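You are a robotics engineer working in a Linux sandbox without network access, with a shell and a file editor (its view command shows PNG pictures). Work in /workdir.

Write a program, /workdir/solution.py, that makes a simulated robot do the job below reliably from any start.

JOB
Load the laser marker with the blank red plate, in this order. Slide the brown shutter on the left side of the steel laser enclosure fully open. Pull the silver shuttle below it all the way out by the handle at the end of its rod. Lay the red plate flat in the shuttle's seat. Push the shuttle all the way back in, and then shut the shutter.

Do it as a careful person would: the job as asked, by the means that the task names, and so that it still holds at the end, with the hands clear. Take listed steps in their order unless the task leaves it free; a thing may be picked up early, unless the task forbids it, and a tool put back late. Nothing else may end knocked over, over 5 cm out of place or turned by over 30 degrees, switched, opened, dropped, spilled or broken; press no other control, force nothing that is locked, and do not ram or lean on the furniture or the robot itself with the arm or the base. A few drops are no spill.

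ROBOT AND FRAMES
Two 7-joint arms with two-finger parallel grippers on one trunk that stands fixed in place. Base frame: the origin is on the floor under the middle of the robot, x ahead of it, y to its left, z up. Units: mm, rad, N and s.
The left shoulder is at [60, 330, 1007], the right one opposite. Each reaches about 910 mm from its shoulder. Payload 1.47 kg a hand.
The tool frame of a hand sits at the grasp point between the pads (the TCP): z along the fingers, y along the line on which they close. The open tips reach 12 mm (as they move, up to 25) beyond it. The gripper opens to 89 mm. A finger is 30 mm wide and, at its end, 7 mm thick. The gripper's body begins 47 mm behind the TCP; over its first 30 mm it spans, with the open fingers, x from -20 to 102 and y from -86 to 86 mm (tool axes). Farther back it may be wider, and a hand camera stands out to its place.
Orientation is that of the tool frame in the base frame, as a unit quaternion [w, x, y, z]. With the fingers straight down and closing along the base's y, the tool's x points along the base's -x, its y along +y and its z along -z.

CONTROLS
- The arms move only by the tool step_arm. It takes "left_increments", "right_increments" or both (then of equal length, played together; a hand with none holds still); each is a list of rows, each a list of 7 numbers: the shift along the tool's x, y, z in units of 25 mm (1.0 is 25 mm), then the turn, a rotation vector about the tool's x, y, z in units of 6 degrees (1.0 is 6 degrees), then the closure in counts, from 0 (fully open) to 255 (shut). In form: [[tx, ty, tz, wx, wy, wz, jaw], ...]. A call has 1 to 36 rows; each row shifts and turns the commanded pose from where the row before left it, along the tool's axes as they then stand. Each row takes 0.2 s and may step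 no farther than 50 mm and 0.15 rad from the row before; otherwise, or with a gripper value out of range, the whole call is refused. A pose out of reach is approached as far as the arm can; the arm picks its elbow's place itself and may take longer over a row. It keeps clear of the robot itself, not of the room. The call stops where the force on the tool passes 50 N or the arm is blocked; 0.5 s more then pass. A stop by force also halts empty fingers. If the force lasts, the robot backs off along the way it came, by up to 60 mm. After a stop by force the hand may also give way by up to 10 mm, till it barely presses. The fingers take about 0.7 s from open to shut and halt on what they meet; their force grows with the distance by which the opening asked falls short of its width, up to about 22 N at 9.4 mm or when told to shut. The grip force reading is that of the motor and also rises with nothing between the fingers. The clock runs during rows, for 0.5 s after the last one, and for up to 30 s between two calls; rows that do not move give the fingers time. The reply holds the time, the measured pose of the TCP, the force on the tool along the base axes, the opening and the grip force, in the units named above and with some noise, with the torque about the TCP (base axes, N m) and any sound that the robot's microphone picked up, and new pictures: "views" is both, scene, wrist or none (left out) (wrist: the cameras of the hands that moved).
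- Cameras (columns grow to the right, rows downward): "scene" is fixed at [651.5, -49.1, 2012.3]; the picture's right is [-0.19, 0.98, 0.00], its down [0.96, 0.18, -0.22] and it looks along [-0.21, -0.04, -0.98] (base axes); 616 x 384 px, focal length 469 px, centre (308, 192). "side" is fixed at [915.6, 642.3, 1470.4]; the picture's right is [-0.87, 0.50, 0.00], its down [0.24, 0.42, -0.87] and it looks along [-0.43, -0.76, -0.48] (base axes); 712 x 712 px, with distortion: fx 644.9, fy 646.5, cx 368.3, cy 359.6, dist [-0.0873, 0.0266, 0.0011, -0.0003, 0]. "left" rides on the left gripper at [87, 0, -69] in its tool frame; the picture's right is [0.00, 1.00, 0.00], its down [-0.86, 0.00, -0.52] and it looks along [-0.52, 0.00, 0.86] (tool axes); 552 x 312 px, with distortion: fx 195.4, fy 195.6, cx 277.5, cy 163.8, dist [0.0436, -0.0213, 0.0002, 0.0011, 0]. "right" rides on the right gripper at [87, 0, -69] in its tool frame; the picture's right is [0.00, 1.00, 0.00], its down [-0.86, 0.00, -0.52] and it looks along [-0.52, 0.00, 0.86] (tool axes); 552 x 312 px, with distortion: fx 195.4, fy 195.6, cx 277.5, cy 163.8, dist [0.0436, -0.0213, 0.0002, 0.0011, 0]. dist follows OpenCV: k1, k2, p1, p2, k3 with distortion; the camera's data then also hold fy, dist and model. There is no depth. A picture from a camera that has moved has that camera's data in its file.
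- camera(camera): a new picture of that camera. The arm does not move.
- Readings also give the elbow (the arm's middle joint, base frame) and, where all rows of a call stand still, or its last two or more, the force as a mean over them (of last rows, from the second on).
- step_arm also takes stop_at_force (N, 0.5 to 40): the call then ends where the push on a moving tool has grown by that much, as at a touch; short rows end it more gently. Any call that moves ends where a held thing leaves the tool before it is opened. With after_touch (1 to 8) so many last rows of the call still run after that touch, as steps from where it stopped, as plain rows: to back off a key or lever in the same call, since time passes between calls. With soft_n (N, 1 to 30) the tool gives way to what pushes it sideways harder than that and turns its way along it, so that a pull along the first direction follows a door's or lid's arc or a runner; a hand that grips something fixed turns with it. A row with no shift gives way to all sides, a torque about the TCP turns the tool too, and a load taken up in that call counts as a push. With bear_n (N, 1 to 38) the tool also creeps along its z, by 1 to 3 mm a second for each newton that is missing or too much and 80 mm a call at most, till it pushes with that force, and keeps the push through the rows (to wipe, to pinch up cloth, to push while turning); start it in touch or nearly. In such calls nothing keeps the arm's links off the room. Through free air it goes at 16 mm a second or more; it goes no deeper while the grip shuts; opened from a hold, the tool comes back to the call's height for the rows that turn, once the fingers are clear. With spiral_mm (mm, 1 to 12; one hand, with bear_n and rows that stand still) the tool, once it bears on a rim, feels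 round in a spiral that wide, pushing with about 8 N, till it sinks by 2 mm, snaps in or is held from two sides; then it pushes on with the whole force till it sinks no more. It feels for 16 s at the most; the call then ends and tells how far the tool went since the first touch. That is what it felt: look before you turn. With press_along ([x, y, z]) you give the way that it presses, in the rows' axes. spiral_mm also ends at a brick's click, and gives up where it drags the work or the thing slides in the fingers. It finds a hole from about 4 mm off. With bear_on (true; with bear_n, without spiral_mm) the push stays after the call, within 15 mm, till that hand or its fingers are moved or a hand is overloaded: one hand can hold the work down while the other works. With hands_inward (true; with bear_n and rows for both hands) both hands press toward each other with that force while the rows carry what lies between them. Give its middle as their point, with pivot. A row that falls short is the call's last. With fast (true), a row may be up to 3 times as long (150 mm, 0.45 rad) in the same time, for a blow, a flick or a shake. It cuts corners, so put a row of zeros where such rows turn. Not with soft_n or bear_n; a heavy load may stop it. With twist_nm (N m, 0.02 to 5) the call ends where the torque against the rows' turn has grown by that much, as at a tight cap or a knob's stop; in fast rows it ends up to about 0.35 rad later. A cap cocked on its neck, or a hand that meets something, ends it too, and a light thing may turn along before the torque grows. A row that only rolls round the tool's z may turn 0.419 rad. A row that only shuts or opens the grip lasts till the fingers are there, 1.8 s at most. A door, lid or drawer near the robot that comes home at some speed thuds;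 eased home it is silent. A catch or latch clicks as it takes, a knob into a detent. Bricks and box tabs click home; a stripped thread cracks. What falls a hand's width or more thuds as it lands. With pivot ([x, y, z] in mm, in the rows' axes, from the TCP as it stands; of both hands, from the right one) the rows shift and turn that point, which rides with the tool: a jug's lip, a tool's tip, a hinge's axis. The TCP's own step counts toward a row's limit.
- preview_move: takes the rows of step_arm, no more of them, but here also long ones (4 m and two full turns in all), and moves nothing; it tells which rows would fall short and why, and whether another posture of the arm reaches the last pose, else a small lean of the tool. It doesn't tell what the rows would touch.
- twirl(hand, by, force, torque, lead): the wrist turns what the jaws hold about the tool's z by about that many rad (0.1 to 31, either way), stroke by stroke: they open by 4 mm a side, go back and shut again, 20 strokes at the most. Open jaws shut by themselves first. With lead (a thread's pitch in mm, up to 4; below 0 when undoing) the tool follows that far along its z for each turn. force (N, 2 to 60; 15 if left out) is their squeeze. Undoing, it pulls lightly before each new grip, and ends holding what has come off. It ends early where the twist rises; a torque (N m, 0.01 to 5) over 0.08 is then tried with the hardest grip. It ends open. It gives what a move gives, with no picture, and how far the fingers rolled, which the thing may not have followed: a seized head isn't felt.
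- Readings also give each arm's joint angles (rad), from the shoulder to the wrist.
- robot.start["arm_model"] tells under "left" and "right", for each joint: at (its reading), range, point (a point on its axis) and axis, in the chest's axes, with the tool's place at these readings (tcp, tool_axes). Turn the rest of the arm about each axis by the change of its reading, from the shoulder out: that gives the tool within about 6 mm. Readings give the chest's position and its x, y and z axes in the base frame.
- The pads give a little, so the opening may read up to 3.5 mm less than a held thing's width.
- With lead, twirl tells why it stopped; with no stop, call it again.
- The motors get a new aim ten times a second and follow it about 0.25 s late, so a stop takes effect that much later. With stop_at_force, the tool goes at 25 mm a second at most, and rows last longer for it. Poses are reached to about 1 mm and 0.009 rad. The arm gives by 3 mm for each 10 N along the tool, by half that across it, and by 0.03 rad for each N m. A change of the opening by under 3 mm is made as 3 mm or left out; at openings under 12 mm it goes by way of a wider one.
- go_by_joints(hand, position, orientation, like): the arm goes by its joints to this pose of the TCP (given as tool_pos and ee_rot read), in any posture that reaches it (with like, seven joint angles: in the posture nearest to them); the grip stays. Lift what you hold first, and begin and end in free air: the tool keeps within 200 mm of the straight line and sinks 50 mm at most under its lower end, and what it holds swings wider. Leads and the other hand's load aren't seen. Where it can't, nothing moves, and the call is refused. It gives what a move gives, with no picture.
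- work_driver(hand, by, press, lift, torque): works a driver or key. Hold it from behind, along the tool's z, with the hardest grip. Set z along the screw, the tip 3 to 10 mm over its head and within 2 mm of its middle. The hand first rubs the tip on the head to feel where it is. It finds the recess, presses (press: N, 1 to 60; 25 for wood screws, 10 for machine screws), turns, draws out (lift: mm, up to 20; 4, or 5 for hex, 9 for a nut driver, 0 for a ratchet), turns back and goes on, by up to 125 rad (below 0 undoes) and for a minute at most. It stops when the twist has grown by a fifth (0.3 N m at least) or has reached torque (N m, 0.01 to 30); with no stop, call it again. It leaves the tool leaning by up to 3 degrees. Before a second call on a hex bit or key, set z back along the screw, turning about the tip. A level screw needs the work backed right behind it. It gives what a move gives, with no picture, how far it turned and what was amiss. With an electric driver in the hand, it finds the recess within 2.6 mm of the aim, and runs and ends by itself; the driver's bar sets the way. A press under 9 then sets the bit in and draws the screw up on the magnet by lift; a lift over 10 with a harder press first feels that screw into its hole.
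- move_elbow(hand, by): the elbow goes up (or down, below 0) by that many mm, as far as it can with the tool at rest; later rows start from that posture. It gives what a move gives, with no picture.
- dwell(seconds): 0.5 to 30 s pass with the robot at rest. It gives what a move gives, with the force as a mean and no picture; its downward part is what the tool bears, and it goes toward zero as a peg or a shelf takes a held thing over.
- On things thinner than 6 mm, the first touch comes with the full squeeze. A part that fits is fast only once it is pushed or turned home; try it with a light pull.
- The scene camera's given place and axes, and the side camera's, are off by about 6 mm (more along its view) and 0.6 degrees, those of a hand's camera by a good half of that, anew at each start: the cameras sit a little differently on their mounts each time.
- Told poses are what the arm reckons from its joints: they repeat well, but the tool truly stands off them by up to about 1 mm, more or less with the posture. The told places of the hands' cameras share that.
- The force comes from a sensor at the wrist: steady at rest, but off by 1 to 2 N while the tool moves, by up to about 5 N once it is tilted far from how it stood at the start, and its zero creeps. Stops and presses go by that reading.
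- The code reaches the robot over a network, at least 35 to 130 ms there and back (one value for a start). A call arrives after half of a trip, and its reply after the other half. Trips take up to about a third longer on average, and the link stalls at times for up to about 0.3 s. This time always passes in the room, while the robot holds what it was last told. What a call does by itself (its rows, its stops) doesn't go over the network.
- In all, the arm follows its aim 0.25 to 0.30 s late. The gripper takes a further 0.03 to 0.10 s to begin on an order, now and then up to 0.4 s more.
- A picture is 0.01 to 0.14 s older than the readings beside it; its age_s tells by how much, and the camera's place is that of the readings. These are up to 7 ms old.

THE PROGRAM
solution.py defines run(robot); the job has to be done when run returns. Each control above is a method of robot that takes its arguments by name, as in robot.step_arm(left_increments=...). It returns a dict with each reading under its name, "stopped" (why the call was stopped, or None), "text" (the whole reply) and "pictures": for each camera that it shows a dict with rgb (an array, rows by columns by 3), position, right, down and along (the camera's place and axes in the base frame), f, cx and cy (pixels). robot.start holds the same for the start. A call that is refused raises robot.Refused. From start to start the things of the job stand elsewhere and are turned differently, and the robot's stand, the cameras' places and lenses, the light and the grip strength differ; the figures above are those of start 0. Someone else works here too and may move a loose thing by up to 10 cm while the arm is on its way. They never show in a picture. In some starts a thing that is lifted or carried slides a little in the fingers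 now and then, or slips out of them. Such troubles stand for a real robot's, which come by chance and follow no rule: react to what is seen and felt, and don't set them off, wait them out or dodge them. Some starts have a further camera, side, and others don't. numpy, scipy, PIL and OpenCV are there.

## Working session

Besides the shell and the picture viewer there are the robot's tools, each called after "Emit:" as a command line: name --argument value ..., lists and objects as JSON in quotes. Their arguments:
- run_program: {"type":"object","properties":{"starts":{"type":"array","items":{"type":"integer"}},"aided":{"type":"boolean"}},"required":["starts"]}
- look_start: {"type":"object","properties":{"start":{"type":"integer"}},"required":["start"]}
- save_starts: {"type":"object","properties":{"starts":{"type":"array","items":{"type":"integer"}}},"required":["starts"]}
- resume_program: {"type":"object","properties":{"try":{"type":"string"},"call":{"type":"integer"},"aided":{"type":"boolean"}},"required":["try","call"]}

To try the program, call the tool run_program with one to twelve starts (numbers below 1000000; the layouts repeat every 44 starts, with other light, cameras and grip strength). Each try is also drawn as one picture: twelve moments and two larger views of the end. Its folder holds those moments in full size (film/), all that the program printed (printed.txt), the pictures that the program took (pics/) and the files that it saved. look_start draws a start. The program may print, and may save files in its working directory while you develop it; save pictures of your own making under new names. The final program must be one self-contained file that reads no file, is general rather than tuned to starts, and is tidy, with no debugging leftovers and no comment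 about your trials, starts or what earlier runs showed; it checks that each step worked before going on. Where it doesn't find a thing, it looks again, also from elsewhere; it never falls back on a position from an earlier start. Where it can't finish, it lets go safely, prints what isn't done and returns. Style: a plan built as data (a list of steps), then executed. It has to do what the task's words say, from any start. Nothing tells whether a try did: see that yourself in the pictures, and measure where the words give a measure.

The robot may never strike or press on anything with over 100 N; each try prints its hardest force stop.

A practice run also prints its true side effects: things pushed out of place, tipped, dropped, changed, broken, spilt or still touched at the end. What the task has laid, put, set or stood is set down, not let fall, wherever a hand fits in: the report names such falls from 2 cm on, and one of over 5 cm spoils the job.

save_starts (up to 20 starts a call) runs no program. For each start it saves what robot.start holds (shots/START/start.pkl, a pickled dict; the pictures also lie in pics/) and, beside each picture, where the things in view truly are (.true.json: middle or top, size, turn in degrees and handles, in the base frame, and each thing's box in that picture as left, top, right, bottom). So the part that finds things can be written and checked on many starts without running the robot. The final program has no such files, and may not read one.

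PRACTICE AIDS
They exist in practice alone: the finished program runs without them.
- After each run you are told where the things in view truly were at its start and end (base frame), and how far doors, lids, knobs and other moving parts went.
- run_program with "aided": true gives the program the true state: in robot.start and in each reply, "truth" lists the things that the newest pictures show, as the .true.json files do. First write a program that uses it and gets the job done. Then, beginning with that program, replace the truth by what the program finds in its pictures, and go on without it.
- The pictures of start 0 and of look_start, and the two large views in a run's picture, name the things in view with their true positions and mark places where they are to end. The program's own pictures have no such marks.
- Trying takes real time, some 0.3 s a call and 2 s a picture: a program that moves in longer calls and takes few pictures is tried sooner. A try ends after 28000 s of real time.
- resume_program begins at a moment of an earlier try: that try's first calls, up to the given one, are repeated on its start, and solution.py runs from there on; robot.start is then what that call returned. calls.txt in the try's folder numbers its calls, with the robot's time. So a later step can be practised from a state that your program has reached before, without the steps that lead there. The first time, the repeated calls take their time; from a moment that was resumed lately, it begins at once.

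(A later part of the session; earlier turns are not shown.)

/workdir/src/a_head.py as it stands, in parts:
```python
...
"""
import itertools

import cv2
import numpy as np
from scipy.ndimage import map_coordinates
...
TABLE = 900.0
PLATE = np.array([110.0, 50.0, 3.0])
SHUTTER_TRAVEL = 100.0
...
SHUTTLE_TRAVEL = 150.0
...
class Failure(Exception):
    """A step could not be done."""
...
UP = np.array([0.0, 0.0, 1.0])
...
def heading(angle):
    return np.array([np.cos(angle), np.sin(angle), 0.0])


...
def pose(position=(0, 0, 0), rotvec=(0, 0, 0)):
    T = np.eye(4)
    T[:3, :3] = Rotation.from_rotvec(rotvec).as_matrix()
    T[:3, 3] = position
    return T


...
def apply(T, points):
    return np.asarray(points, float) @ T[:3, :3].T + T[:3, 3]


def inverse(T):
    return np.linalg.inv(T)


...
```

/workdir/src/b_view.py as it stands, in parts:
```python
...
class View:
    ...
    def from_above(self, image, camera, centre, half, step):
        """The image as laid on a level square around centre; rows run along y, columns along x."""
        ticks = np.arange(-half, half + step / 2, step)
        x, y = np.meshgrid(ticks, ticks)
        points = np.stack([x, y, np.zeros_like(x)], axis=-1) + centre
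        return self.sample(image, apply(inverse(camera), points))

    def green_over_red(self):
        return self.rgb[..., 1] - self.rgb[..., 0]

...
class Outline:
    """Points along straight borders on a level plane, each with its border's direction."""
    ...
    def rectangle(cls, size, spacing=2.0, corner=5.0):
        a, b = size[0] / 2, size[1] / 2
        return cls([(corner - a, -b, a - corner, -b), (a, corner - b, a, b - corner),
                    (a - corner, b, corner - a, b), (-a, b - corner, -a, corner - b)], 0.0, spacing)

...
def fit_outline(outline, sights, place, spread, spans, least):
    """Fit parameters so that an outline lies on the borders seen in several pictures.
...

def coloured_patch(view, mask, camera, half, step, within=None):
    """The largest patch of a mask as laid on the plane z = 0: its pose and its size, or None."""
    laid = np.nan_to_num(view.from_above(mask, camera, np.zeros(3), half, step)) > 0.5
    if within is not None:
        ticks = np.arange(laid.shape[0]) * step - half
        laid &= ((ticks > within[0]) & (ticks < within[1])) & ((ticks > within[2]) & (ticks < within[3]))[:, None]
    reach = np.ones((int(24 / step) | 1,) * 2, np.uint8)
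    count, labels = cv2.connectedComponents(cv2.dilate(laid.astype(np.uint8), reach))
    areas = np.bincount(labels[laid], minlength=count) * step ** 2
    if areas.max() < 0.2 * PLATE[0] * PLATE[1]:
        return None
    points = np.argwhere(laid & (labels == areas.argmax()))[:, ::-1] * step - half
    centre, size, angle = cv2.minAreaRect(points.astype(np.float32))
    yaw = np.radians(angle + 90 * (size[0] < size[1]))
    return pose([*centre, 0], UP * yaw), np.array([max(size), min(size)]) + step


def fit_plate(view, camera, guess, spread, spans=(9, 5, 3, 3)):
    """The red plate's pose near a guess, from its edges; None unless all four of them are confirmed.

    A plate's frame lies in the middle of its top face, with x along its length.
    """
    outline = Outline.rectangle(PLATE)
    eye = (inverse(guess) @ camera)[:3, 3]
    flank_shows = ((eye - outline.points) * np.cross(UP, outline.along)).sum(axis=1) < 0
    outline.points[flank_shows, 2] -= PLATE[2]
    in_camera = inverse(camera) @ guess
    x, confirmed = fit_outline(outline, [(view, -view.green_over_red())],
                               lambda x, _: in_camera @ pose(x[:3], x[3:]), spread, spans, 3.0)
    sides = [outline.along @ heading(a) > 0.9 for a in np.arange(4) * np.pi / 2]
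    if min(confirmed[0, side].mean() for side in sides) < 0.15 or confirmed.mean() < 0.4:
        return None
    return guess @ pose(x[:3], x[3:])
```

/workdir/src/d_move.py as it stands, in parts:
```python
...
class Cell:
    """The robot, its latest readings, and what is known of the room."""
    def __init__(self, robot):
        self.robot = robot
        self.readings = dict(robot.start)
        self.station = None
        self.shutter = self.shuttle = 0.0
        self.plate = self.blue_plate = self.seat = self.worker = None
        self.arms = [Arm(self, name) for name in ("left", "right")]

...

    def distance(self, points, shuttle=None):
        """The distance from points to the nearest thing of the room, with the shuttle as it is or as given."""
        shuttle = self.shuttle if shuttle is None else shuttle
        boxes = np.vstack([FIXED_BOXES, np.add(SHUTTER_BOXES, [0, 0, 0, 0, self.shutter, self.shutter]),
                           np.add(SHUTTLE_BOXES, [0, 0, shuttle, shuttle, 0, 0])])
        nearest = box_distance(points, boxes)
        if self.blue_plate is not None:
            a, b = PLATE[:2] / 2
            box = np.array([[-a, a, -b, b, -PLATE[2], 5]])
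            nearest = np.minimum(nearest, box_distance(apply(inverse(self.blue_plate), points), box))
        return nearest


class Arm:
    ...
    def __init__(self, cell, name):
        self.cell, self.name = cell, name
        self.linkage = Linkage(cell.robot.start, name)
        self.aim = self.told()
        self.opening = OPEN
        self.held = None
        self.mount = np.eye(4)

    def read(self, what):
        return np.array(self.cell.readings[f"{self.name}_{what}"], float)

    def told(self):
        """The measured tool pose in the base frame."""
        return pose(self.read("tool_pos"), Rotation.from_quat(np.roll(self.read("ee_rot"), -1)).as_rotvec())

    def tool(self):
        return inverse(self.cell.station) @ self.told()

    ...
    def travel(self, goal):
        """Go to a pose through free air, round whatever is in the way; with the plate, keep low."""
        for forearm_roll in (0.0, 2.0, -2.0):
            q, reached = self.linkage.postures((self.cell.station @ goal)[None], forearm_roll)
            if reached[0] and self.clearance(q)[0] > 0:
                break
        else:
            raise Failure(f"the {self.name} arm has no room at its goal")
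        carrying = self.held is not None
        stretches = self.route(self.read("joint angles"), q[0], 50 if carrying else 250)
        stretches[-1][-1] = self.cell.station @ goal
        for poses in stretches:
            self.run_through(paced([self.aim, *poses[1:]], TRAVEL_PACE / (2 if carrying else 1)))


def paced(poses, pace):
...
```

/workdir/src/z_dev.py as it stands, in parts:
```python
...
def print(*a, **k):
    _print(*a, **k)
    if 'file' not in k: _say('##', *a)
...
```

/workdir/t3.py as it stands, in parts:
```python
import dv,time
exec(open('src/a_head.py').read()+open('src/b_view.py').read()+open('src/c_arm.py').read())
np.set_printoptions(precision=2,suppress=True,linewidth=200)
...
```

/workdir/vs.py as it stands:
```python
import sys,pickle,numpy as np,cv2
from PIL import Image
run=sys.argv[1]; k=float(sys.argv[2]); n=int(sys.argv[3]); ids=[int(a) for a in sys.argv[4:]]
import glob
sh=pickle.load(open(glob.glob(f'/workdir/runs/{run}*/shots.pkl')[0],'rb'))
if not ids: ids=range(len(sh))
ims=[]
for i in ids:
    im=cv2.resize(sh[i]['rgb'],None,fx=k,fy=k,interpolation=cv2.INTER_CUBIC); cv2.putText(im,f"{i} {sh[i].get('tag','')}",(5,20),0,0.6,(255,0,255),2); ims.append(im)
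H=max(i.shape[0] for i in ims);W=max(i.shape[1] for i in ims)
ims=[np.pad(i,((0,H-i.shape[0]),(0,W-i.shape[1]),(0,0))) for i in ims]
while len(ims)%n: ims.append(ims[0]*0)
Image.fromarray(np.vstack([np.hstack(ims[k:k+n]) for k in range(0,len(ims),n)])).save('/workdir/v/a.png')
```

```bash
cd /workdir && ls runs; ls runs/009*; for d in runs/009*; do echo $d; sed "s/\['joints allow[^]]*\]//; s/'joints allow[^']*'//" $d/log.txt | cut -c1-230; done | head -150
```

```text
004_start2
005_start2
006_start2
007_start2
008_start16
009_start2
009_start5
runs/009_start2:
calls.txt
film
film.png
log.txt
pics
printed.txt
shots.pkl
solution.py

runs/009_start5:
calls.txt
film
film.png
log.txt
pics
printed.txt
shots.pkl
solution.py
runs/009_start2
## spot the laser marker
## take the hands out of each other's way
8.5 l travel<park<clear_for 36 [-301.3  617.8 1275.2] q [ 0.14 -0.51 -0.16  1.57 -0.07  2.07  0.7 ] F [ 0.2  0.1 -0.2] w 88.8  ["left joints allow a turn about the tool's z of: [5.061, -3.84]"]
12.3 l travel<park<clear_for 16 [-368.1  784.  1296.7] q [-0.37 -0.39 -0.29  1.39 -0.13  2.13  1.74] F [ 0.1 -0.   0. ] w 88.8  ["left joints allow a turn about the tool's z of: [5.76, -1.396]"]
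## measure the laser marker's place
16.1 r travel<survey_station 16 [-140.1  150.5 1130. ] q [ 0.71  0.02 -0.19  1.55  0.    1.57 -1.07] F [-0.2  0.1  0.2] w 88.8  ["right joints allow a turn about the tool's z of: [4.014, -1.92]"]
  pic 0 right survey_station [('shutter', -0.0), ('shuttle', 0.0), ([-93.6, 136.7, 901.0], 173.0, 0), ([1.0, 399.0, 901.0], -90.0, 0)]
     fit_outline (array([-3.97, -5.27,  0.34,  0.09,  1.15, -2.12, -0.18, -0.3 , -0.17]), array([0.97])) cpu 0.1
20.2 r travel<survey_station 11 [-130.1   50.  1060. ] q [ 0.63 -0.12 -0.29  1.9  -0.03  1.36 -2.27] F [-0.3  0.4  0. ] w 88.8  ["right joints allow a turn about the tool's z of: [5.236, -0.698]"]
  pic 1 right survey_station [('shutter', -0.0), ('shuttle', 0.0), ([-91.2, 132.8, 901.0], 173.0, 0), ([0.3, 396.3, 901.0], -90.0, 0)]
     fit_outline (array([-1.49, -3.06, -0.36, -1.83,  3.37,  0.86, -0.16, -0.17,  0.02]), array([0.98, 0.61])) cpu 0.1
25.1 r travel<survey_station 21 [ -79.9   41.1 1039.5] q [ 0.52  0.03 -0.25  1.8   0.01  1.31 -0.26] F [0.  0.  0.1] w 88.8  ["right joints allow a turn about the tool's z of: [3.316, -2.793]"]
  pic 2 right survey_station [('shutter', -0.0), ('shuttle', 0.0), ([-90.6, 135.3, 901.0], 173.0, 0), ([-0.7, 399.3, 901.0], -90.0, 0)]
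     fit_outline (array([-0.98, -0.75, -0.28, -1.93,  2.61,  0.59, -0.24, -0.31,  0.3 ]), array([0.97, 0.62, 0.45])) cpu 0.1
28.1 r travel<survey_station 11 [ -70.    40.4 1029.7] q [ 0.47  0.07 -0.21  1.78  0.01  1.29 -1.31] F [-0.2  0.3 -0.2] w 88.8  ["right joints allow a turn about the tool's z of: [4.363, -1.745]"]
  pic 3 right survey_station [('shutter', -0.0), ('shuttle', 0.0), ([-90.3, 135.6, 901.0], 173.0, 0), ([-1.7, 400.1, 901.0], -90.0, 0)]
     fit_outline (array([-0.02,  0.07,  0.03, -1.88,  2.59,  0.6 , -0.25, -0.32,  0.26]), array([0.97, 0.62, 0.45, 0.7 ])) cpu 0.1
## bring the red plate within reach
  pic 4 scene find_plate<bring_plate_near [('shutter', -0.0), ('shuttle', 0.0), ([-90.2, 135.6, 901.0], 173.0, 0), ([-1.4, 400.0, 901.0], -90.0, 0)]
## clear
## slide the shutter open
29.8 r grip<take_handle<slide_shutter 2 [ -70.    40.4 1029.5] q [ 0.47  0.07 -0.21  1.78  0.01  1.29 -1.31] F [-0.3  0.2  0.1] w 45.9  ["right joints allow a turn about the tool's z of: [4.363, -1.745]"]
34.6 r travel<take_handle<slide_shutter 21 [ -52.5  -28.1 1036.2] q [ 0.89 -0.02 -0.3   2.44 -1.79  1.39  0.87] F [2.1  1.01 1.  ] w 45.9  ["right joints allow a turn about the tool's z of: [2.094, -3.84]"]
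37.2 r move<take_handle<slide_shutter 5 [ -14.3  -60.6 1026.2] q [ 0.81  0.07 -0.37  2.38 -1.89  1.28  0.92] F [2.2  0.91 1.1 ] w 45.9  ["right joints allow a turn about the tool's z of: [2.094, -3.84]"]
38.6 r grip<take_handle<slide_shutter 2 [ -14.4  -60.6 1027. ] q [ 0.81  0.07 -0.37  2.38 -1.89  1.29  0.92] F [2.   0.71 3.4 ] w 21.8  ["right joints allow a turn about the tool's z of: [2.094, -3.84]"]
43.8 r feel<slide_to_stop<slide_shutter 11 [ -14.6  -60.6 1127.2] q [ 0.79 -0.14 -0.34  2.31 -1.85  1.26  0.64] F [ 1.6   0.91 -6.6 ] w 21.8 stopped in row 11 (right hand): the force on the tool changed by as much as ["right joint
44.9 r grip<slide_shutter 2 [ -14.2  -60.5 1127.5] q [ 0.79 -0.14 -0.34  2.31 -1.85  1.26  0.64] F [2.2  0.81 1.3 ] w 46.6  ["right joints allow a turn about the tool's z of: [2.269, -3.665]"]
46.5 r move<slide_shutter 5 [ -53.   -28.1 1137.5] q [ 0.84 -0.22 -0.25  2.37 -1.76  1.38  0.59] F [2.5  0.61 1.1 ] w 46.6  ["right joints allow a turn about the tool's z of: [2.443, -3.665]"]
## pull the shuttle out
47.5 r grip<take_handle<slide_shuttle 2 [ -52.8  -28.4 1137.5] q [ 0.84 -0.22 -0.25  2.37 -1.76  1.38  0.59] F [2.3  0.61 1.  ] w 46.6  ["right joints allow a turn about the tool's z of: [2.443, -3.665]"]
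51.9 r travel<take_handle<slide_shuttle 19 [   1.2   47.6 1012.3] q [ 0.41  0.34 -0.14  1.48 -0.07  1.36 -1.28] F [-0.1 -0.2  0.3] w 46.6  ["right joints allow a turn about the tool's z of: [4.538, -1.745]"]
54.6 r move<take_handle<slide_shuttle 5 [  0.8   2.6 985.7] q [ 0.35  0.3  -0.16  1.6  -0.07  1.26 -1.35] F [-0.2  0.1  0. ] w 46.6  ["right joints allow a turn about the tool's z of: [5.061, -1.745]"]
56.0 r grip<take_handle<slide_shuttle 2 [  1.5   2.4 985.8] q [ 0.35  0.31 -0.16  1.6  -0.07  1.26 -1.35] F [3.7  0.42 0.1 ] w 21.5  ["right joints allow a turn about the tool's z of: [5.061, -1.745]"]
63.2 r feel<slide_to_stop<slide_shuttle 16 [  0.9 152.7 985.6] q [ 0.54  0.5  -0.12  1.31 -0.05  1.38 -1.12] F [-0.09 -1.1   0.1 ] w 21.5 stopped in row 16 (right hand): the force on the tool changed by as much as ["right joints a
64.4 r grip<slide_shuttle 2 [  1.1 153.1 985.8] q [ 0.54  0.5  -0.12  1.3  -0.05  1.39 -1.12] F [ 0.  -0.1  0. ] w 45.9  ["right joints allow a turn about the tool's z of: [4.538, -2.094]"]
66.0 r move<slide_shuttle 5 [   0.7  107.6 1012.4] q [ 0.49  0.42 -0.13  1.35 -0.06  1.41 -1.19] F [ 0.  -0.3 -0.1] w 45.9  ["right joints allow a turn about the tool's z of: [4.712, -1.92]"]
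## lay the red plate in the seat
  pic 5 scene find_plate<bring_plate_near<load_plate [('shutter', 99.4), ('shuttle', 150.0), ([-90.2, 135.6, 901.0], 173.0, 0), ([-1.4, 400.0, 901.0], -90.0, 0)]
  pic 6 side find_plate<bring_plate_near<load_plate [('shutter', 99.4), ('shuttle', 150.0), ([-90.2, 135.6, 901.0], 173.0, 0), ([-1.4, 400.0, 901.0], -90.0, 0)]
    pick right (1, 0, 22) (array([-87.3, 145.9, 903. ]), array([  0. ,   0. , 173.2])) blue (array([  9., 407., 903.]), array([ 0.,  0., 90.]))
67.4 r grip<pick_plate<pick_plate 2 [   0.7  107.7 1012.4] q [ 0.49  0.42 -0.13  1.35 -0.06  1.41 -1.19] F [-0.1 -0.3  0. ] w 65.9  ["right joints allow a turn about the tool's z of: [4.712, -1.92]"]
68.9 r travel<come_down_on<pick_plate 4 [ -81.3   83.2 1034.5] q [ 0.52  0.1  -0.12  1.72 -0.1   1.36 -1.14] F [ 0.2 -0.3 -0.2] w 65.9  ["right joints allow a turn about the tool's z of: [4.189, -1.92]"]
72.5 r travel<come_down_on<pick_plate 15 [-125.1  140.6  968.4] q [ 0.5   0.04 -0.01  1.98  0.    1.11 -2.52] F [-0.6  0.2  0. ] w 65.9  ["right joints allow a turn about the tool's z of: [5.585, -0.524]"]
  pic 7 right see_plate<come_down_on<pick_plate [('shutter', 99.4), ('shuttle', 150.0), ([-90.2, 135.6, 901.0], 173.0, 0), ([-1.4, 400.0, 901.0], -90.0, 0)]
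     fit_outline (array([-2.16, -0.06,  0.  , -0.  , -0.  ,  0.33]), array([1.])) cpu 0.0
     fit_plate (array([-88.4, 135.4, 903. ]), array([  0. ,  -0. , 173.2])) cpu 0.0
73.6 r travel<come_down_on<pick_plate 2 [-125.7  130.   968.1] q [ 0.49  0.03 -0.02  2.    0.    1.11 -2.54] F [-0.   0.3  0.2] w 65.9  ["right joints allow a turn about the tool's z of: [5.585, -0.524]"]
75.9 r move<come_down_on<pick_plate 4 [-110.   138.4  931.1] q [ 0.49  0.12 -0.01  2.    0.01  1.02 -2.54] F [ 0.  -0.2  0.6] w 65.9  ["right joints allow a turn about the tool's z of: [5.585, -0.524]"]
  pic 8 right see_plate<come_down_on<pick_plate [('shutter', 99.4), ('shuttle', 150.0), ([-90.2, 135.6, 901.0], 173.0, 0), ([-1.4, 400.0, 901.0], -90.0, 0)]
     fit_outline (array([-2.25,  0.23, -0.01,  0.  , -0.  , -0.36]), array([1.])) cpu 0.0
     fit_plate (array([-88.9, 135.5, 903. ]), array([  0. ,   0. , 173.1])) cpu 0.0
76.8 r move<come_down_on<pick_plate 1 [-110.1  138.3  931.3] q [ 0.49  0.12 -0.01  2.    0.01  1.02 -2.54] F [ 0.  -0.2  0.5] w 65.9  ["right joints allow a turn about the tool's z of: [5.585, -0.524]"]
80.4 r feel<pick_plate<pick_plate 17 [-110.6  139.   919.7] q [ 0.49  0.13 -0.01  2.02  0.    0.99 -2.54] F [-0.1 -0.   0.6] w 65.9 stopped in row 15 (right hand): the force on the tool changed by as much as ["right joints allow a
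81.2 r move<pick_plate<pick_plate 1 [-110.6  138.8  922. ] q [ 0.49  0.13 -0.01  2.02  0.    0.99 -2.54] F [0.  0.  0.2] w 65.9  ["right joints allow a turn about the tool's z of: [5.585, -0.524]"]
82.9 r grip<pick_plate<pick_plate 2 [-110.3  138.6  923. ] q [ 0.49  0.13 -0.01  2.02  0.    1.   -2.54] F [-0.2 -0.5  2.7] w 50.0  ["right joints allow a turn about the tool's z of: [5.585, -0.524]"]
84.1 r move<pick_plate<pick_plate 3 [-110.8  137.6  931. ] q [ 0.48  0.12 -0.01  2.01  0.    1.02 -2.54] F [ 0.1  0.1 -0.2] w 50.0  ["right joints allow a turn about the tool's z of: [5.585, -0.524]"]
85.9 r move<pick_plate<pick_plate 6 [-127.3  129.3  968.3] q [ 0.48  0.02 -0.01  2.01  0.    1.11 -2.54] F [-0.2  0.1 -0.3] w 50.0  ["right joints allow a turn about the tool's z of: [5.585, -0.524]"]
  pic 9 right see_held_plate<load_plate [('shutter', 99.4), ('shuttle', 150.0), ([-107.1, 126.5, 947.0], 173.0, 0), ([-1.4, 400.0, 901.0], -90.0, 0)]
     fit_outline (array([-2.16, -0.44, -0.51,  0.03, -0.18,  0.11]), array([0.99])) cpu 0.0
     fit_plate (array([-22.3,   0.4,  20.5]), array([-0.2, -0. , -0.1])) cpu 0.0
88.2 r travel<load_plate 8 [ -69.8   82.4 1029.6] q [ 0.41  0.11 -0.07  1.73  0.01  1.3  -2.2 ] F [-0.2  0.3 -0.1] w 50.0  ["right joints allow a turn about the tool's z of: [5.236, -0.873]"]
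90.8 r travel<load_plate 10 [  -0.7   20.2 1006.2] q [ 0.36  0.29 -0.19  1.57  0.05  1.29 -1.4 ] F [-0.1  0.2 -0.3] w 50.0  ["right joints allow a turn about the tool's z of: [4.887, -1.745]"]
  pic 10 right see_held_plate<load_plate [('shutter', 99.4), ('shuttle', 150.0), ([-0.6, 0.0, 985.0], 90.0, 0), ([-1.4, 400.0, 901.0], -90.0, 0)]
     fit_outline (array([-2.5 ,  0.39, -0.97,  0.79, -0.07, -0.3 ]), array([0.91])) cpu 0.0
     fit_plate (array([-22.3,   0. ,  21.5]), array([-0.2, -0.8,  0.2])) cpu 0.0
92.5 r move<load_plate 3 [ -0.5   2.6 989.4] q [ 0.34  0.27 -0.2   1.64  0.05  1.22 -1.44] F [ 0.1  0.2 -0.1] w 50.0  ["right joints allow a turn about the tool's z of: [5.061, -1.571]"]
93.7 r move<load_plate 3 [ -0.9  -7.8 985.5] q [ 0.32  0.27 -0.2   1.66  0.05  1.21 -1.46] F [ 0.1  0.2 -0.2] w 50.0  ["right joints allow a turn about the tool's z of: [5.061, -1.571]"]
  pic 11 right see_held_plate<load_plate [('shutter', 99.4), ('shuttle', 150.0), ([-0.4, -28.0, 964.0], 90.0, 1), ([-1.4, 400.0, 901.0], -90.0, 0)]
     fit_outline (array([-0.08, -0.3 ,  1.05, -0.79,  0.15,  0.38]), array([1.])) cpu 0.0
     fit_plate (array([-21.4,   0.4,  20.4]), array([-0.1, -0. , -0.2])) cpu 0.0
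96.3 r feel<set_down<load_plate 14 [ -0.7  -7.3 980. ] q [ 0.32  0.27 -0.2   1.67  0.05  1.2  -1.46] F [-0.   0.1  0.6] w 50.0 stopped in row 10 (right hand): the force on the tool changed by as much as ["right joints allow a turn
97.5 r grip<set_down<load_plate 2 [ -0.7  -7.3 980. ] q [ 0.32  0.27 -0.2   1.67  0.05  1.2  -1.46] F [-0.   0.1  0. ] w 61.0  ["right joints allow a turn about the tool's z of: [5.061, -1.571]"]
98.7 r move<load_plate 3 [ -0.8  -7.4 988. ] q [ 0.32  0.27 -0.2   1.65  0.05  1.22 -1.46] F [-0.2  0.2  0. ] w 61.0  ["right joints allow a turn about the tool's z of: [5.061, -1.571]"]
99.7 r move<load_plate 2 [ -1.    9.1 997.2] q [ 0.34  0.27 -0.18  1.61  0.04  1.25 -1.42] F [0.1 0.  0.1] w 60.7  ["right joints allow a turn about the tool's z of: [5.061, -1.745]"]
  pic 12 right load_plate [('shutter', 99.4), ('shuttle', 150.0), ([-0.4, -28.0, 955.0], 90.0, 0), ([-1.4, 400.0, 901.0], -90.0, 0)]
     fit_outline (array([-0.58,  0.32, -0.13, -0.07, -0.8 ,  0.27]), array([1.])) cpu 0.0
     fit_plate (array([ -0.3, -29.6, 956.9]), array([ 0.8, -0.1, 90.3])) cpu 0.0
100.7 r move<load_plate 2 [  -0.7   22.9 1012.5] q [ 0.35  0.28 -0.18  1.56  0.04  1.29 -1.4 ] F [0.5 0.  0.1] w 61.0  ["right joints allow a turn about the tool's z of: [4.538, -1.745]"]
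## push the shuttle in
101.9 r grip<take_handle<slide_shuttle 2 [  -0.7   23.  1012.8] q [ 0.35  0.28 -0.18  1.56  0.04  1.29 -1.4 ] F [0.2 0.  0.2] w 45.9  ["right joints allow a turn about the tool's z of: [4.538, -1.745]"]
103.3 r travel<take_handle<slide_shuttle 4 [   0.4  106.9 1010.6] q [ 0.48  0.42 -0.13  1.36 -0.06  1.41 -1.19] F [-0.1 -0.   0.1] w 45.9  ["right joints allow a turn about the tool's z of: [4.712, -1.92]"]
106.0 r move<take_handle<slide_shuttle 5 [  0.5 152.6 984.6] q [ 0.53  0.5  -0.1   1.31 -0.06  1.38 -1.11] F [ 0.3 -0.2  0. ] w 45.9  ["right joints allow a turn about the tool's z of: [4.538, -2.094]"]
107.4 r grip<take_handle<slide_shuttle 2 [  0.9 152.6 984.7] q [ 0.53  0.5  -0.1   1.31 -0.06  1.38 -1.12] F [ 2.6   0.21 -0.2 ] w 21.5  ["right joints allow a turn about the tool's z of: [4.538, -2.094]"]
114.7 r feel<slide_to_stop<slide_shuttle 16 [  1.3   2.5 984.9] q [ 0.34  0.31 -0.16  1.6  -0.07  1.26 -1.36] F [ 5.39  1.73 -0.3 ] w 21.5 stopped in row 16 (right hand): the force on the tool changed by as much as ["right joints 
116.0 r grip<slide_shuttle 2 [  0.1   1.9 984.7] q [ 0.35  0.3  -0.16  1.61 -0.08  1.25 -1.34] F [ 0.1  0.  -0.1] w 45.9  ["right joints allow a turn about the tool's z of: [4.538, -1.745]"]
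117.6 r move<slide_shuttle 5 [   0.3   47.6 1010.2] q [ 0.39  0.34 -0.13  1.48 -0.08  1.35 -1.27] F [ 0.3 -0.2 -0.3] w 45.9  ["right joints allow a turn about the tool's z of: [4.887, -1.745]"]
## shut the shutter
118.7 r grip<take_handle<slide_shutter 2 [   0.2   47.5 1010.4] q [ 0.39  0.34 -0.13  1.48 -0.08  1.35 -1.27] F [ 0.2 -0.3 -0.2] w 45.9  ["right joints allow a turn about the tool's z of: [4.887, -1.745]"]
123.1 r travel<take_handle<slide_shutter 19 [ -53.7  -27.6 1136.4] q [ 0.77 -0.21 -0.17  2.37 -1.75  1.37  0.6 ] F [2.5  0.81 1.  ] w 45.9  ["right joints allow a turn about the tool's z of: [2.443, -3.665]"]
125.7 r move<take_handle<slide_shutter 5 [ -15.9  -60.4 1125.9] q [ 0.7  -0.14 -0.25  2.31 -1.84  1.26  0.64] F [2.4  0.81 1.2 ] w 45.9  ["right joints allow a turn about the tool's z of: [2.269, -3.665]"]
127.1 r grip<take_handle<slide_shutter 2 [ -16.   -60.6 1126.3] q [ 0.7  -0.14 -0.25  2.31 -1.84  1.26  0.64] F [2.6  0.81 1.6 ] w 21.8  ["right joints allow a turn about the tool's z of: [2.269, -3.665]"]
132.3 r feel<slide_to_stop<slide_shutter 11 [ -16.1  -60.6 1026.8] q [ 0.68  0.07 -0.23  2.38 -1.89  1.31  0.92] F [2.5  1.01 1.  ] w 21.8 stopped in row 11 (right hand): the force on the tool changed by as much as ["right joints 
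133.7 r grip<slide_shutter 2 [ -16.1  -60.6 1026.8] q [ 0.68  0.07 -0.23  2.38 -1.89  1.31  0.91] F [2.3  0.81 1.  ] w 46.6  ["right joints allow a turn about the tool's z of: [2.094, -3.84]"]
135.2 r move<slide_shutter 5 [ -54.8  -28.3 1036.8] q [ 0.75 -0.01 -0.16  2.44 -1.78  1.4   0.87] F [2.3  0.51 0.9 ] w 46.6  ["right joints allow a turn about the tool's z of: [2.094, -3.84]"]
## take the hands clear
138.8 r travel<park<park_hands 14 [-276.5  -40.  1180.9] q [ 0.8  -0.09 -0.05  1.78 -0.71  2.36  0.27] F [ 1.7  -0.19 -1.  ] w 46.6  ["right joints allow a turn about the tool's z of: [2.793, -3.316]"]
142.6 r travel<park<park_hands 16 [-374.  -297.  1298.2] q [ 0.65 -0.66 -0.62  1.33 -0.5   2.31 -0.91] F [-0.1  0.1  0.1] w 46.6  ["right joints allow a turn about the tool's z of: [4.538, -2.443]"]
runs/009_start5
## spot the laser marker
## take the hands out of each other's way
8.5 l travel<park<clear_for 36 [-416.5  617.1 1275.7] q [-0.14 -0.48 -0.01  1.55 -0.04  2.08  0.57] F [-0.2 -0.5 -0.1] w 88.7  ["left joints allow a turn about the tool's z of: [4.887, -3.84]"]
12.3 l travel<park<clear_for 16 [-485.7  776.5 1296.3] q [-0.65 -0.38 -0.13  1.4  -0.06  2.12  1.65] F [-0.2 -0.1  0. ] w 88.7  ["left joints allow a turn about the tool's z of: [5.76, -1.571]"]
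## measure the laser marker's place
16.1 r travel<survey_station 16 [-139.3  150.3 1130.3] q [ 0.87  0.51 -0.74  0.99  0.34  1.75 -1.31] F [ 0.2 -0.4  0.2] w 88.7  ["right joints allow a turn about the tool's z of: [4.538, -1.745]"]
  pic 0 right survey_station [('shutter', -0.0), ('shuttle', 0.0), ([72.0, 180.0, 901.0], -149.0, 0), ([-56.0, 430.0, 901.0], -90.0, 0)]
     fit_outline (array([-1.67, -2.53, -0.03,  0.04,  1.95, -3.33,  0.04, -0.26, -0.16]), array([0.99])) cpu 0.0
20.1 r travel<survey_station 11 [-130.4   50.1 1059.3] q [ 0.78  0.24 -0.61  1.52  0.14  1.42 -2.45] F [ 0.4 -0.1  0.1] w 88.7  ["right joints allow a turn about the tool's z of: [5.934, -0.524]"]
  pic 1 right survey_station [('shutter', -0.0), ('shuttle', 0.0), ([81.6, 182.6, 901.0], -149.0, 0), ([-46.5, 432.5, 901.0], -90.0, 0)]
     fit_outline (array([ 0.21,  1.33, -0.18, -1.03,  0.99, -2.7 ,  0.14, -0.06, -0.02]), array([0.99, 0.59])) cpu 0.1
25.1 r travel<survey_station 21 [ -80.1   39.5 1039.7] q [ 0.87  0.55 -0.94  1.31  0.43  1.5  -0.54] F [0.1 0.3 0.3] w 88.7  ["right joints allow a turn about the tool's z of: [3.84, -2.618]"]
  pic 2 right survey_station [('shutter', -0.0), ('shuttle', 0.0), ([80.8, 181.5, 901.0], -149.0, 0), ([-48.1, 431.0, 901.0], -90.0, 0)]
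     fit_outline (array([-0.09,  0.48,  0.03, -0.46,  0.89, -3.31,  0.15, -0.13, -0.1 ]), array([0.99, 0.59, 0.47])) cpu 0.1
28.0 r travel<survey_station 11 [ -70.2   40.2 1029.6] q [ 0.73  0.52 -0.74  1.29  0.34  1.46 -1.54] F [ 0.2  0.1 -0.2] w 88.7  ["right joints allow a turn about the tool's z of: [4.887, -1.571]"]
  pic 3 right survey_station [('shutter', -0.0), ('shuttle', 0.0), ([81.0, 181.0, 901.0], -149.0, 0), ([-47.8, 430.6, 901.0], -90.0, 0)]
     fit_outline (array([ 0.25,  0.23,  0.12, -0.46,  0.12, -3.34,  0.03, -0.14, -0.19]), array([0.99, 0.59, 0.46, 0.73])) cpu 0.1
## bring the red plate within reach
  pic 4 scene find_plate<bring_plate_near [('shutter', -0.0), ('shuttle', 0.0), ([81.1, 180.6, 901.0], -149.0, 0), ([-47.2, 430.4, 901.0], -90.0, 0)]
     handover_spot (array([-100.,  210.,  903.]), array([ 0.,  0., 30.])) cpu 0.2
    pick right (1, 20, -18) (array([ 79.9, 174.8, 903. ]), array([ 0. ,  0. , 31.8])) blue (array([-54., 425., 903.]), array([ 0.,  0., 90.]))
30.0 r grip<pick_plate<pick_plate 2 [ -70.3   40.  1029.4] q [ 0.73  0.52 -0.74  1.29  0.34  1.46 -1.54] F [0.3 0.  0. ] w 65.9  ["right joints allow a turn about the tool's z of: [4.887, -1.571]"]
32.8 r travel<come_down_on<pick_plate 11 [ 53.5 162.2 971.2] q [ 0.67  0.88 -0.69  0.98  0.68  1.12 -0.5 ] F [ 0.7 -0.7 -0.6] w 65.9  ["right joints allow a turn about the tool's z of: [3.665, -2.793]"]
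  pic 5 right see_plate<come_down_on<pick_plate [('shutter', -0.0), ('shuttle', 0.0), ([81.1, 180.6, 901.0], -149.0, 0), ([-47.2, 430.4, 901.0], -90.0, 0)]
     fit_outline (array([-0.1 , -0.06,  0.01,  0.  , -0.  , -0.18]), array([1.])) cpu 0.0
     fit_plate (array([ 81.1, 179.6, 903. ]), array([ 0. ,  0. , 30.8])) cpu 0.0
35.3 r move<come_down_on<pick_plate 4 [ 70.5 174.2 934.2] q [ 0.64  1.01 -0.7   0.86  0.74  1.11 -0.47] F [ 0.9 -0.4 -0.3] w 65.9  ["right joints allow a turn about the tool's z of: [3.491, -2.793]"]
  pic 6 right see_plate<come_down_on<pick_plate [('shutter', -0.0), ('shuttle', 0.0), ([150.1, 190.7, 901.0], -151.0, 0), ([-47.2, 430.4, 901.0], -90.0, 0)]
     fit_outline (array([ 1.83, -0.04, -0.02,  0.  ,  0.  , -0.17]), array([0.85])) cpu 0.0
     fit_plate None cpu 0.0
```

```bash
cd /workdir && python3 vs.py 009_start2 1.4 2 2 3 9 10 11 12 && cat runs/009_start2/printed.txt | tail -20
```

```text
spot the laser marker
take the hands out of each other's way
measure the laser marker's place
bring the red plate within reach
clear
slide the shutter open
pull the shuttle out
lay the red plate in the seat
push the shuttle in
shut the shutter
take the hands clear
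```

View /workdir/v/a.png

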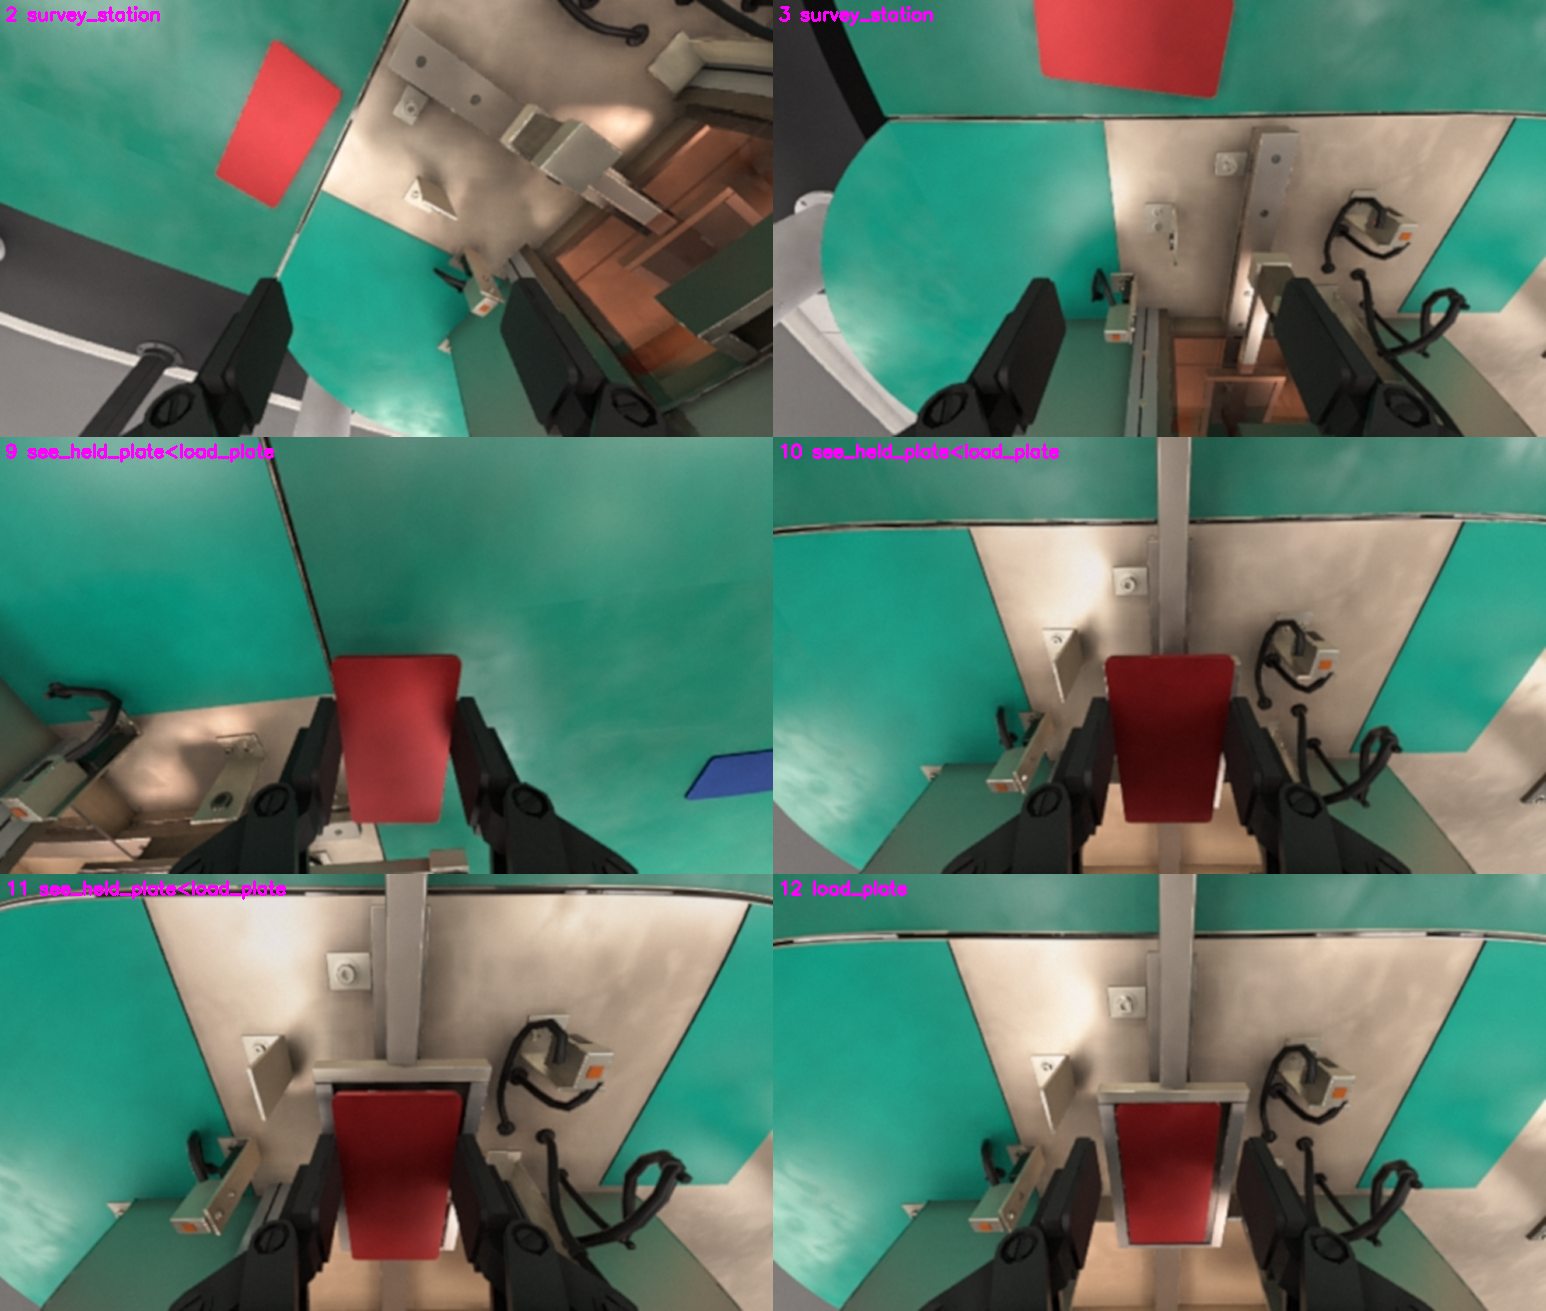

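```bash
cd /workdir && python3 -c "import cv2,sys,numpy,scipy;print(cv2.__version__,sys.version,numpy.__version__,scipy.__version__)" && cp -r src src_v1 && python3 - <<'E'
import re
def sub(path, old, new, count=1):
    s=open(path).read(); assert old in s, (path, old); open(path,'w').write(s.replace(old,new,count))

# ---- head
sub('src/a_head.py','import itertools\n','import itertools\nfrom collections import namedtuple\nfrom functools import partial\n')

# ---- view
s=open('src/b_view.py').read()
i=s.index('def coloured_patch'); 
s=s[:i]+'''def coloured_patch(view, mask, camera, half, step, within=None):
    """The points of a mask's largest patch as laid on the plane z = 0, or None if it is too small."""
    laid = np.nan_to_num(view.from_above(mask, camera, np.zeros(3), half, step)) > 0.5
    if within is not None:
        ticks = np.arange(laid.shape[0]) * step - half
        laid &= ((ticks > within[0]) & (ticks < within[1])) & ((ticks > within[2]) & (ticks < within[3]))[:, None]
    reach = np.ones((int(24 / step) | 1,) * 2, np.uint8)
    count, labels = cv2.connectedComponents(cv2.dilate(laid.astype(np.uint8), reach))
    areas = np.bincount(labels[laid], minlength=count) * step ** 2
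    if areas.max() < 0.2 * PLATE[0] * PLATE[1]:
        return None
    return (np.argwhere(laid & (labels == areas.argmax()))[:, ::-1] * step - half).astype(np.float32)


def box_round(patch):
    """The pose of the smallest rectangle round a patch, and whether it has a plate's size."""
    centre, size, angle = cv2.minAreaRect(patch)
    yaw = np.radians(angle + 90 * (size[0] < size[1]))
    return pose([*centre, 0], UP * yaw), bool((np.abs(np.sort(size)[::-1] - PLATE[:2]) < 10).all())


def poses_from_corners(patch, camera):
    """The poses, at any height and tilt, in which a plate would cast this patch on the plane z = 0."""
    hull = cv2.convexHull(patch)
    shapes = (cv2.approxPolyDP(hull, share * cv2.arcLength(hull, True), True) for share in (0.02, 0.04, 0.06))
    corners = next((shape[:, 0] for shape in shapes if len(shape) == 4), None)
    if corners is None:
        return []
    rays = apply(inverse(camera), np.c_[corners, np.zeros(4)])
    model = np.array([[1, 1, 0], [-1, 1, 0], [-1, -1, 0], [1, -1, 0]]) * (PLATE / 2 - 1)
    found = []
    for first in (0, 1):
        seen = np.roll(rays[:, :2] / rays[:, 2:], first, axis=0)
        _, turns, shifts, misses = cv2.solvePnPGeneric(model, seen, np.eye(3), None, flags=cv2.SOLVEPNP_IPPE)
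        found += [(float(miss[0]), camera @ pose(shift[:, 0], turn[:, 0]))
                  for turn, shift, miss in zip(turns, shifts, misses)]
    return [T for miss, T in sorted(found, key=lambda option: option[0]) if miss < 0.03 and T[2, 2] > 0.1]


def fit_plate(view, camera, guess, spread, spans=(9, 5, 3, 3)):
    """The red plate's pose near a guess, from its edges; None unless all four of them are confirmed.

    A plate's frame lies in the middle of its top face, with x along its length.
    """
    outline = Outline.rectangle(PLATE)
    eye = (inverse(guess) @ camera)[:3, 3]
    flank_shows = ((eye - outline.points) * np.cross(UP, outline.along)).sum(axis=1) < 0
    outline.points[flank_shows, 2] -= PLATE[2]
    in_camera = inverse(camera) @ guess
    x, confirmed = fit_outline(outline, [(view, -view.green_over_red())],
                               lambda x, _: in_camera @ pose(x[:3], x[3:]), spread, spans, 3.0)
    sides = [outline.along @ heading(a) > 0.9 for a in np.arange(4) * np.pi / 2]
    if min(confirmed[0, side].mean() for side in sides) < 0.15 or confirmed.mean() < 0.4:
        return None
    return guess @ pose(x[:3], x[3:])


'''
open('src/b_view.py','w').write(s)

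# ---- move
sub('src/d_move.py','self.plate = self.blue_plate = self.seat = self.worker = None','self.plate = self.blue_plate = self.worker = None\n        self.plate_hint = None')
sub('src/d_move.py','''    def distance(self, points''','''    def holder(self):
        return next((arm for arm in self.arms if arm.held is not None), None)

    def distance(self, points''')
sub('src/d_move.py','''            self.held = None
            raise Failure("the plate left the fingers")''','''            self.cell.plate, self.cell.plate_hint = None, (self.tool() @ self.held)[:3, 3] * [1, 1, 0] + UP * TABLE
            self.held = None
            raise Failure("the plate left the fingers")''')
sub('src/d_move.py','''TRAVEL_PACE / (2 if carrying else 1)))
''','''TRAVEL_PACE / (2 if carrying else 1)))
        self.aim = self.told()
''')
E
cat > src/g_plan.py <<'E'
# ---------------------------------------------------------------- the plan

Step = namedtuple("Step", "name action check tries")

PLAN = [
    Step("find the laser marker", find_station, station_is_measured, 3),
    Step("have the red plate within reach", bring_plate_near, plate_is_in_reach, 12),
    Step("slide the shutter fully open", partial(slide_shutter, height=SHUTTER_TRAVEL),
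         partial(shutter_is_at, height=SHUTTER_TRAVEL), 3),
    Step("pull the shuttle all the way out", partial(slide_shuttle, out=SHUTTLE_TRAVEL),
         partial(shuttle_is_at, out=SHUTTLE_TRAVEL), 3),
    Step("lay the red plate flat in the seat", load_plate, plate_is_seated, 14),
    Step("push the shuttle all the way in", partial(slide_shuttle, out=0.0), partial(shuttle_is_at, out=0.0), 3),
    Step("shut the shutter", partial(slide_shutter, height=0.0), partial(shutter_is_at, height=0.0), 3),
    Step("take the hands clear", park_hands, hands_are_clear, 3),
]


def attempt(cell, action):
    """What an action gives, or None if it fails."""
    try:
        return action(cell)
    except (Failure, cell.robot.Refused) as trouble:
        print(f"  {trouble}")
        return None


def carry_out(cell, step):
    """Try a step until its check holds. Tells whether it does."""
    def act_and_check(cell):
        step.action(cell)
        return step.check(cell)

    for _ in range(step.tries):
        if attempt(cell, act_and_check):
            return True
        attempt(cell, back_off)
    return False


def run(robot):
    cell = Cell(robot)
    for number, step in enumerate(PLAN):
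        print(step.name)
        if not carry_out(cell, step):
            for action in (put_plate_aside, back_off, park_hands):
                attempt(cell, action)
            print("Not done:", "; ".join(left.name for left in PLAN[number:]))
            return
    print("The laser marker is loaded.")
E
```

```text
4.12.0 3.13.15 (main, Aug  5 2026, 12:25:43) [GCC 15.3.0] 2.3.5 1.16.1
```

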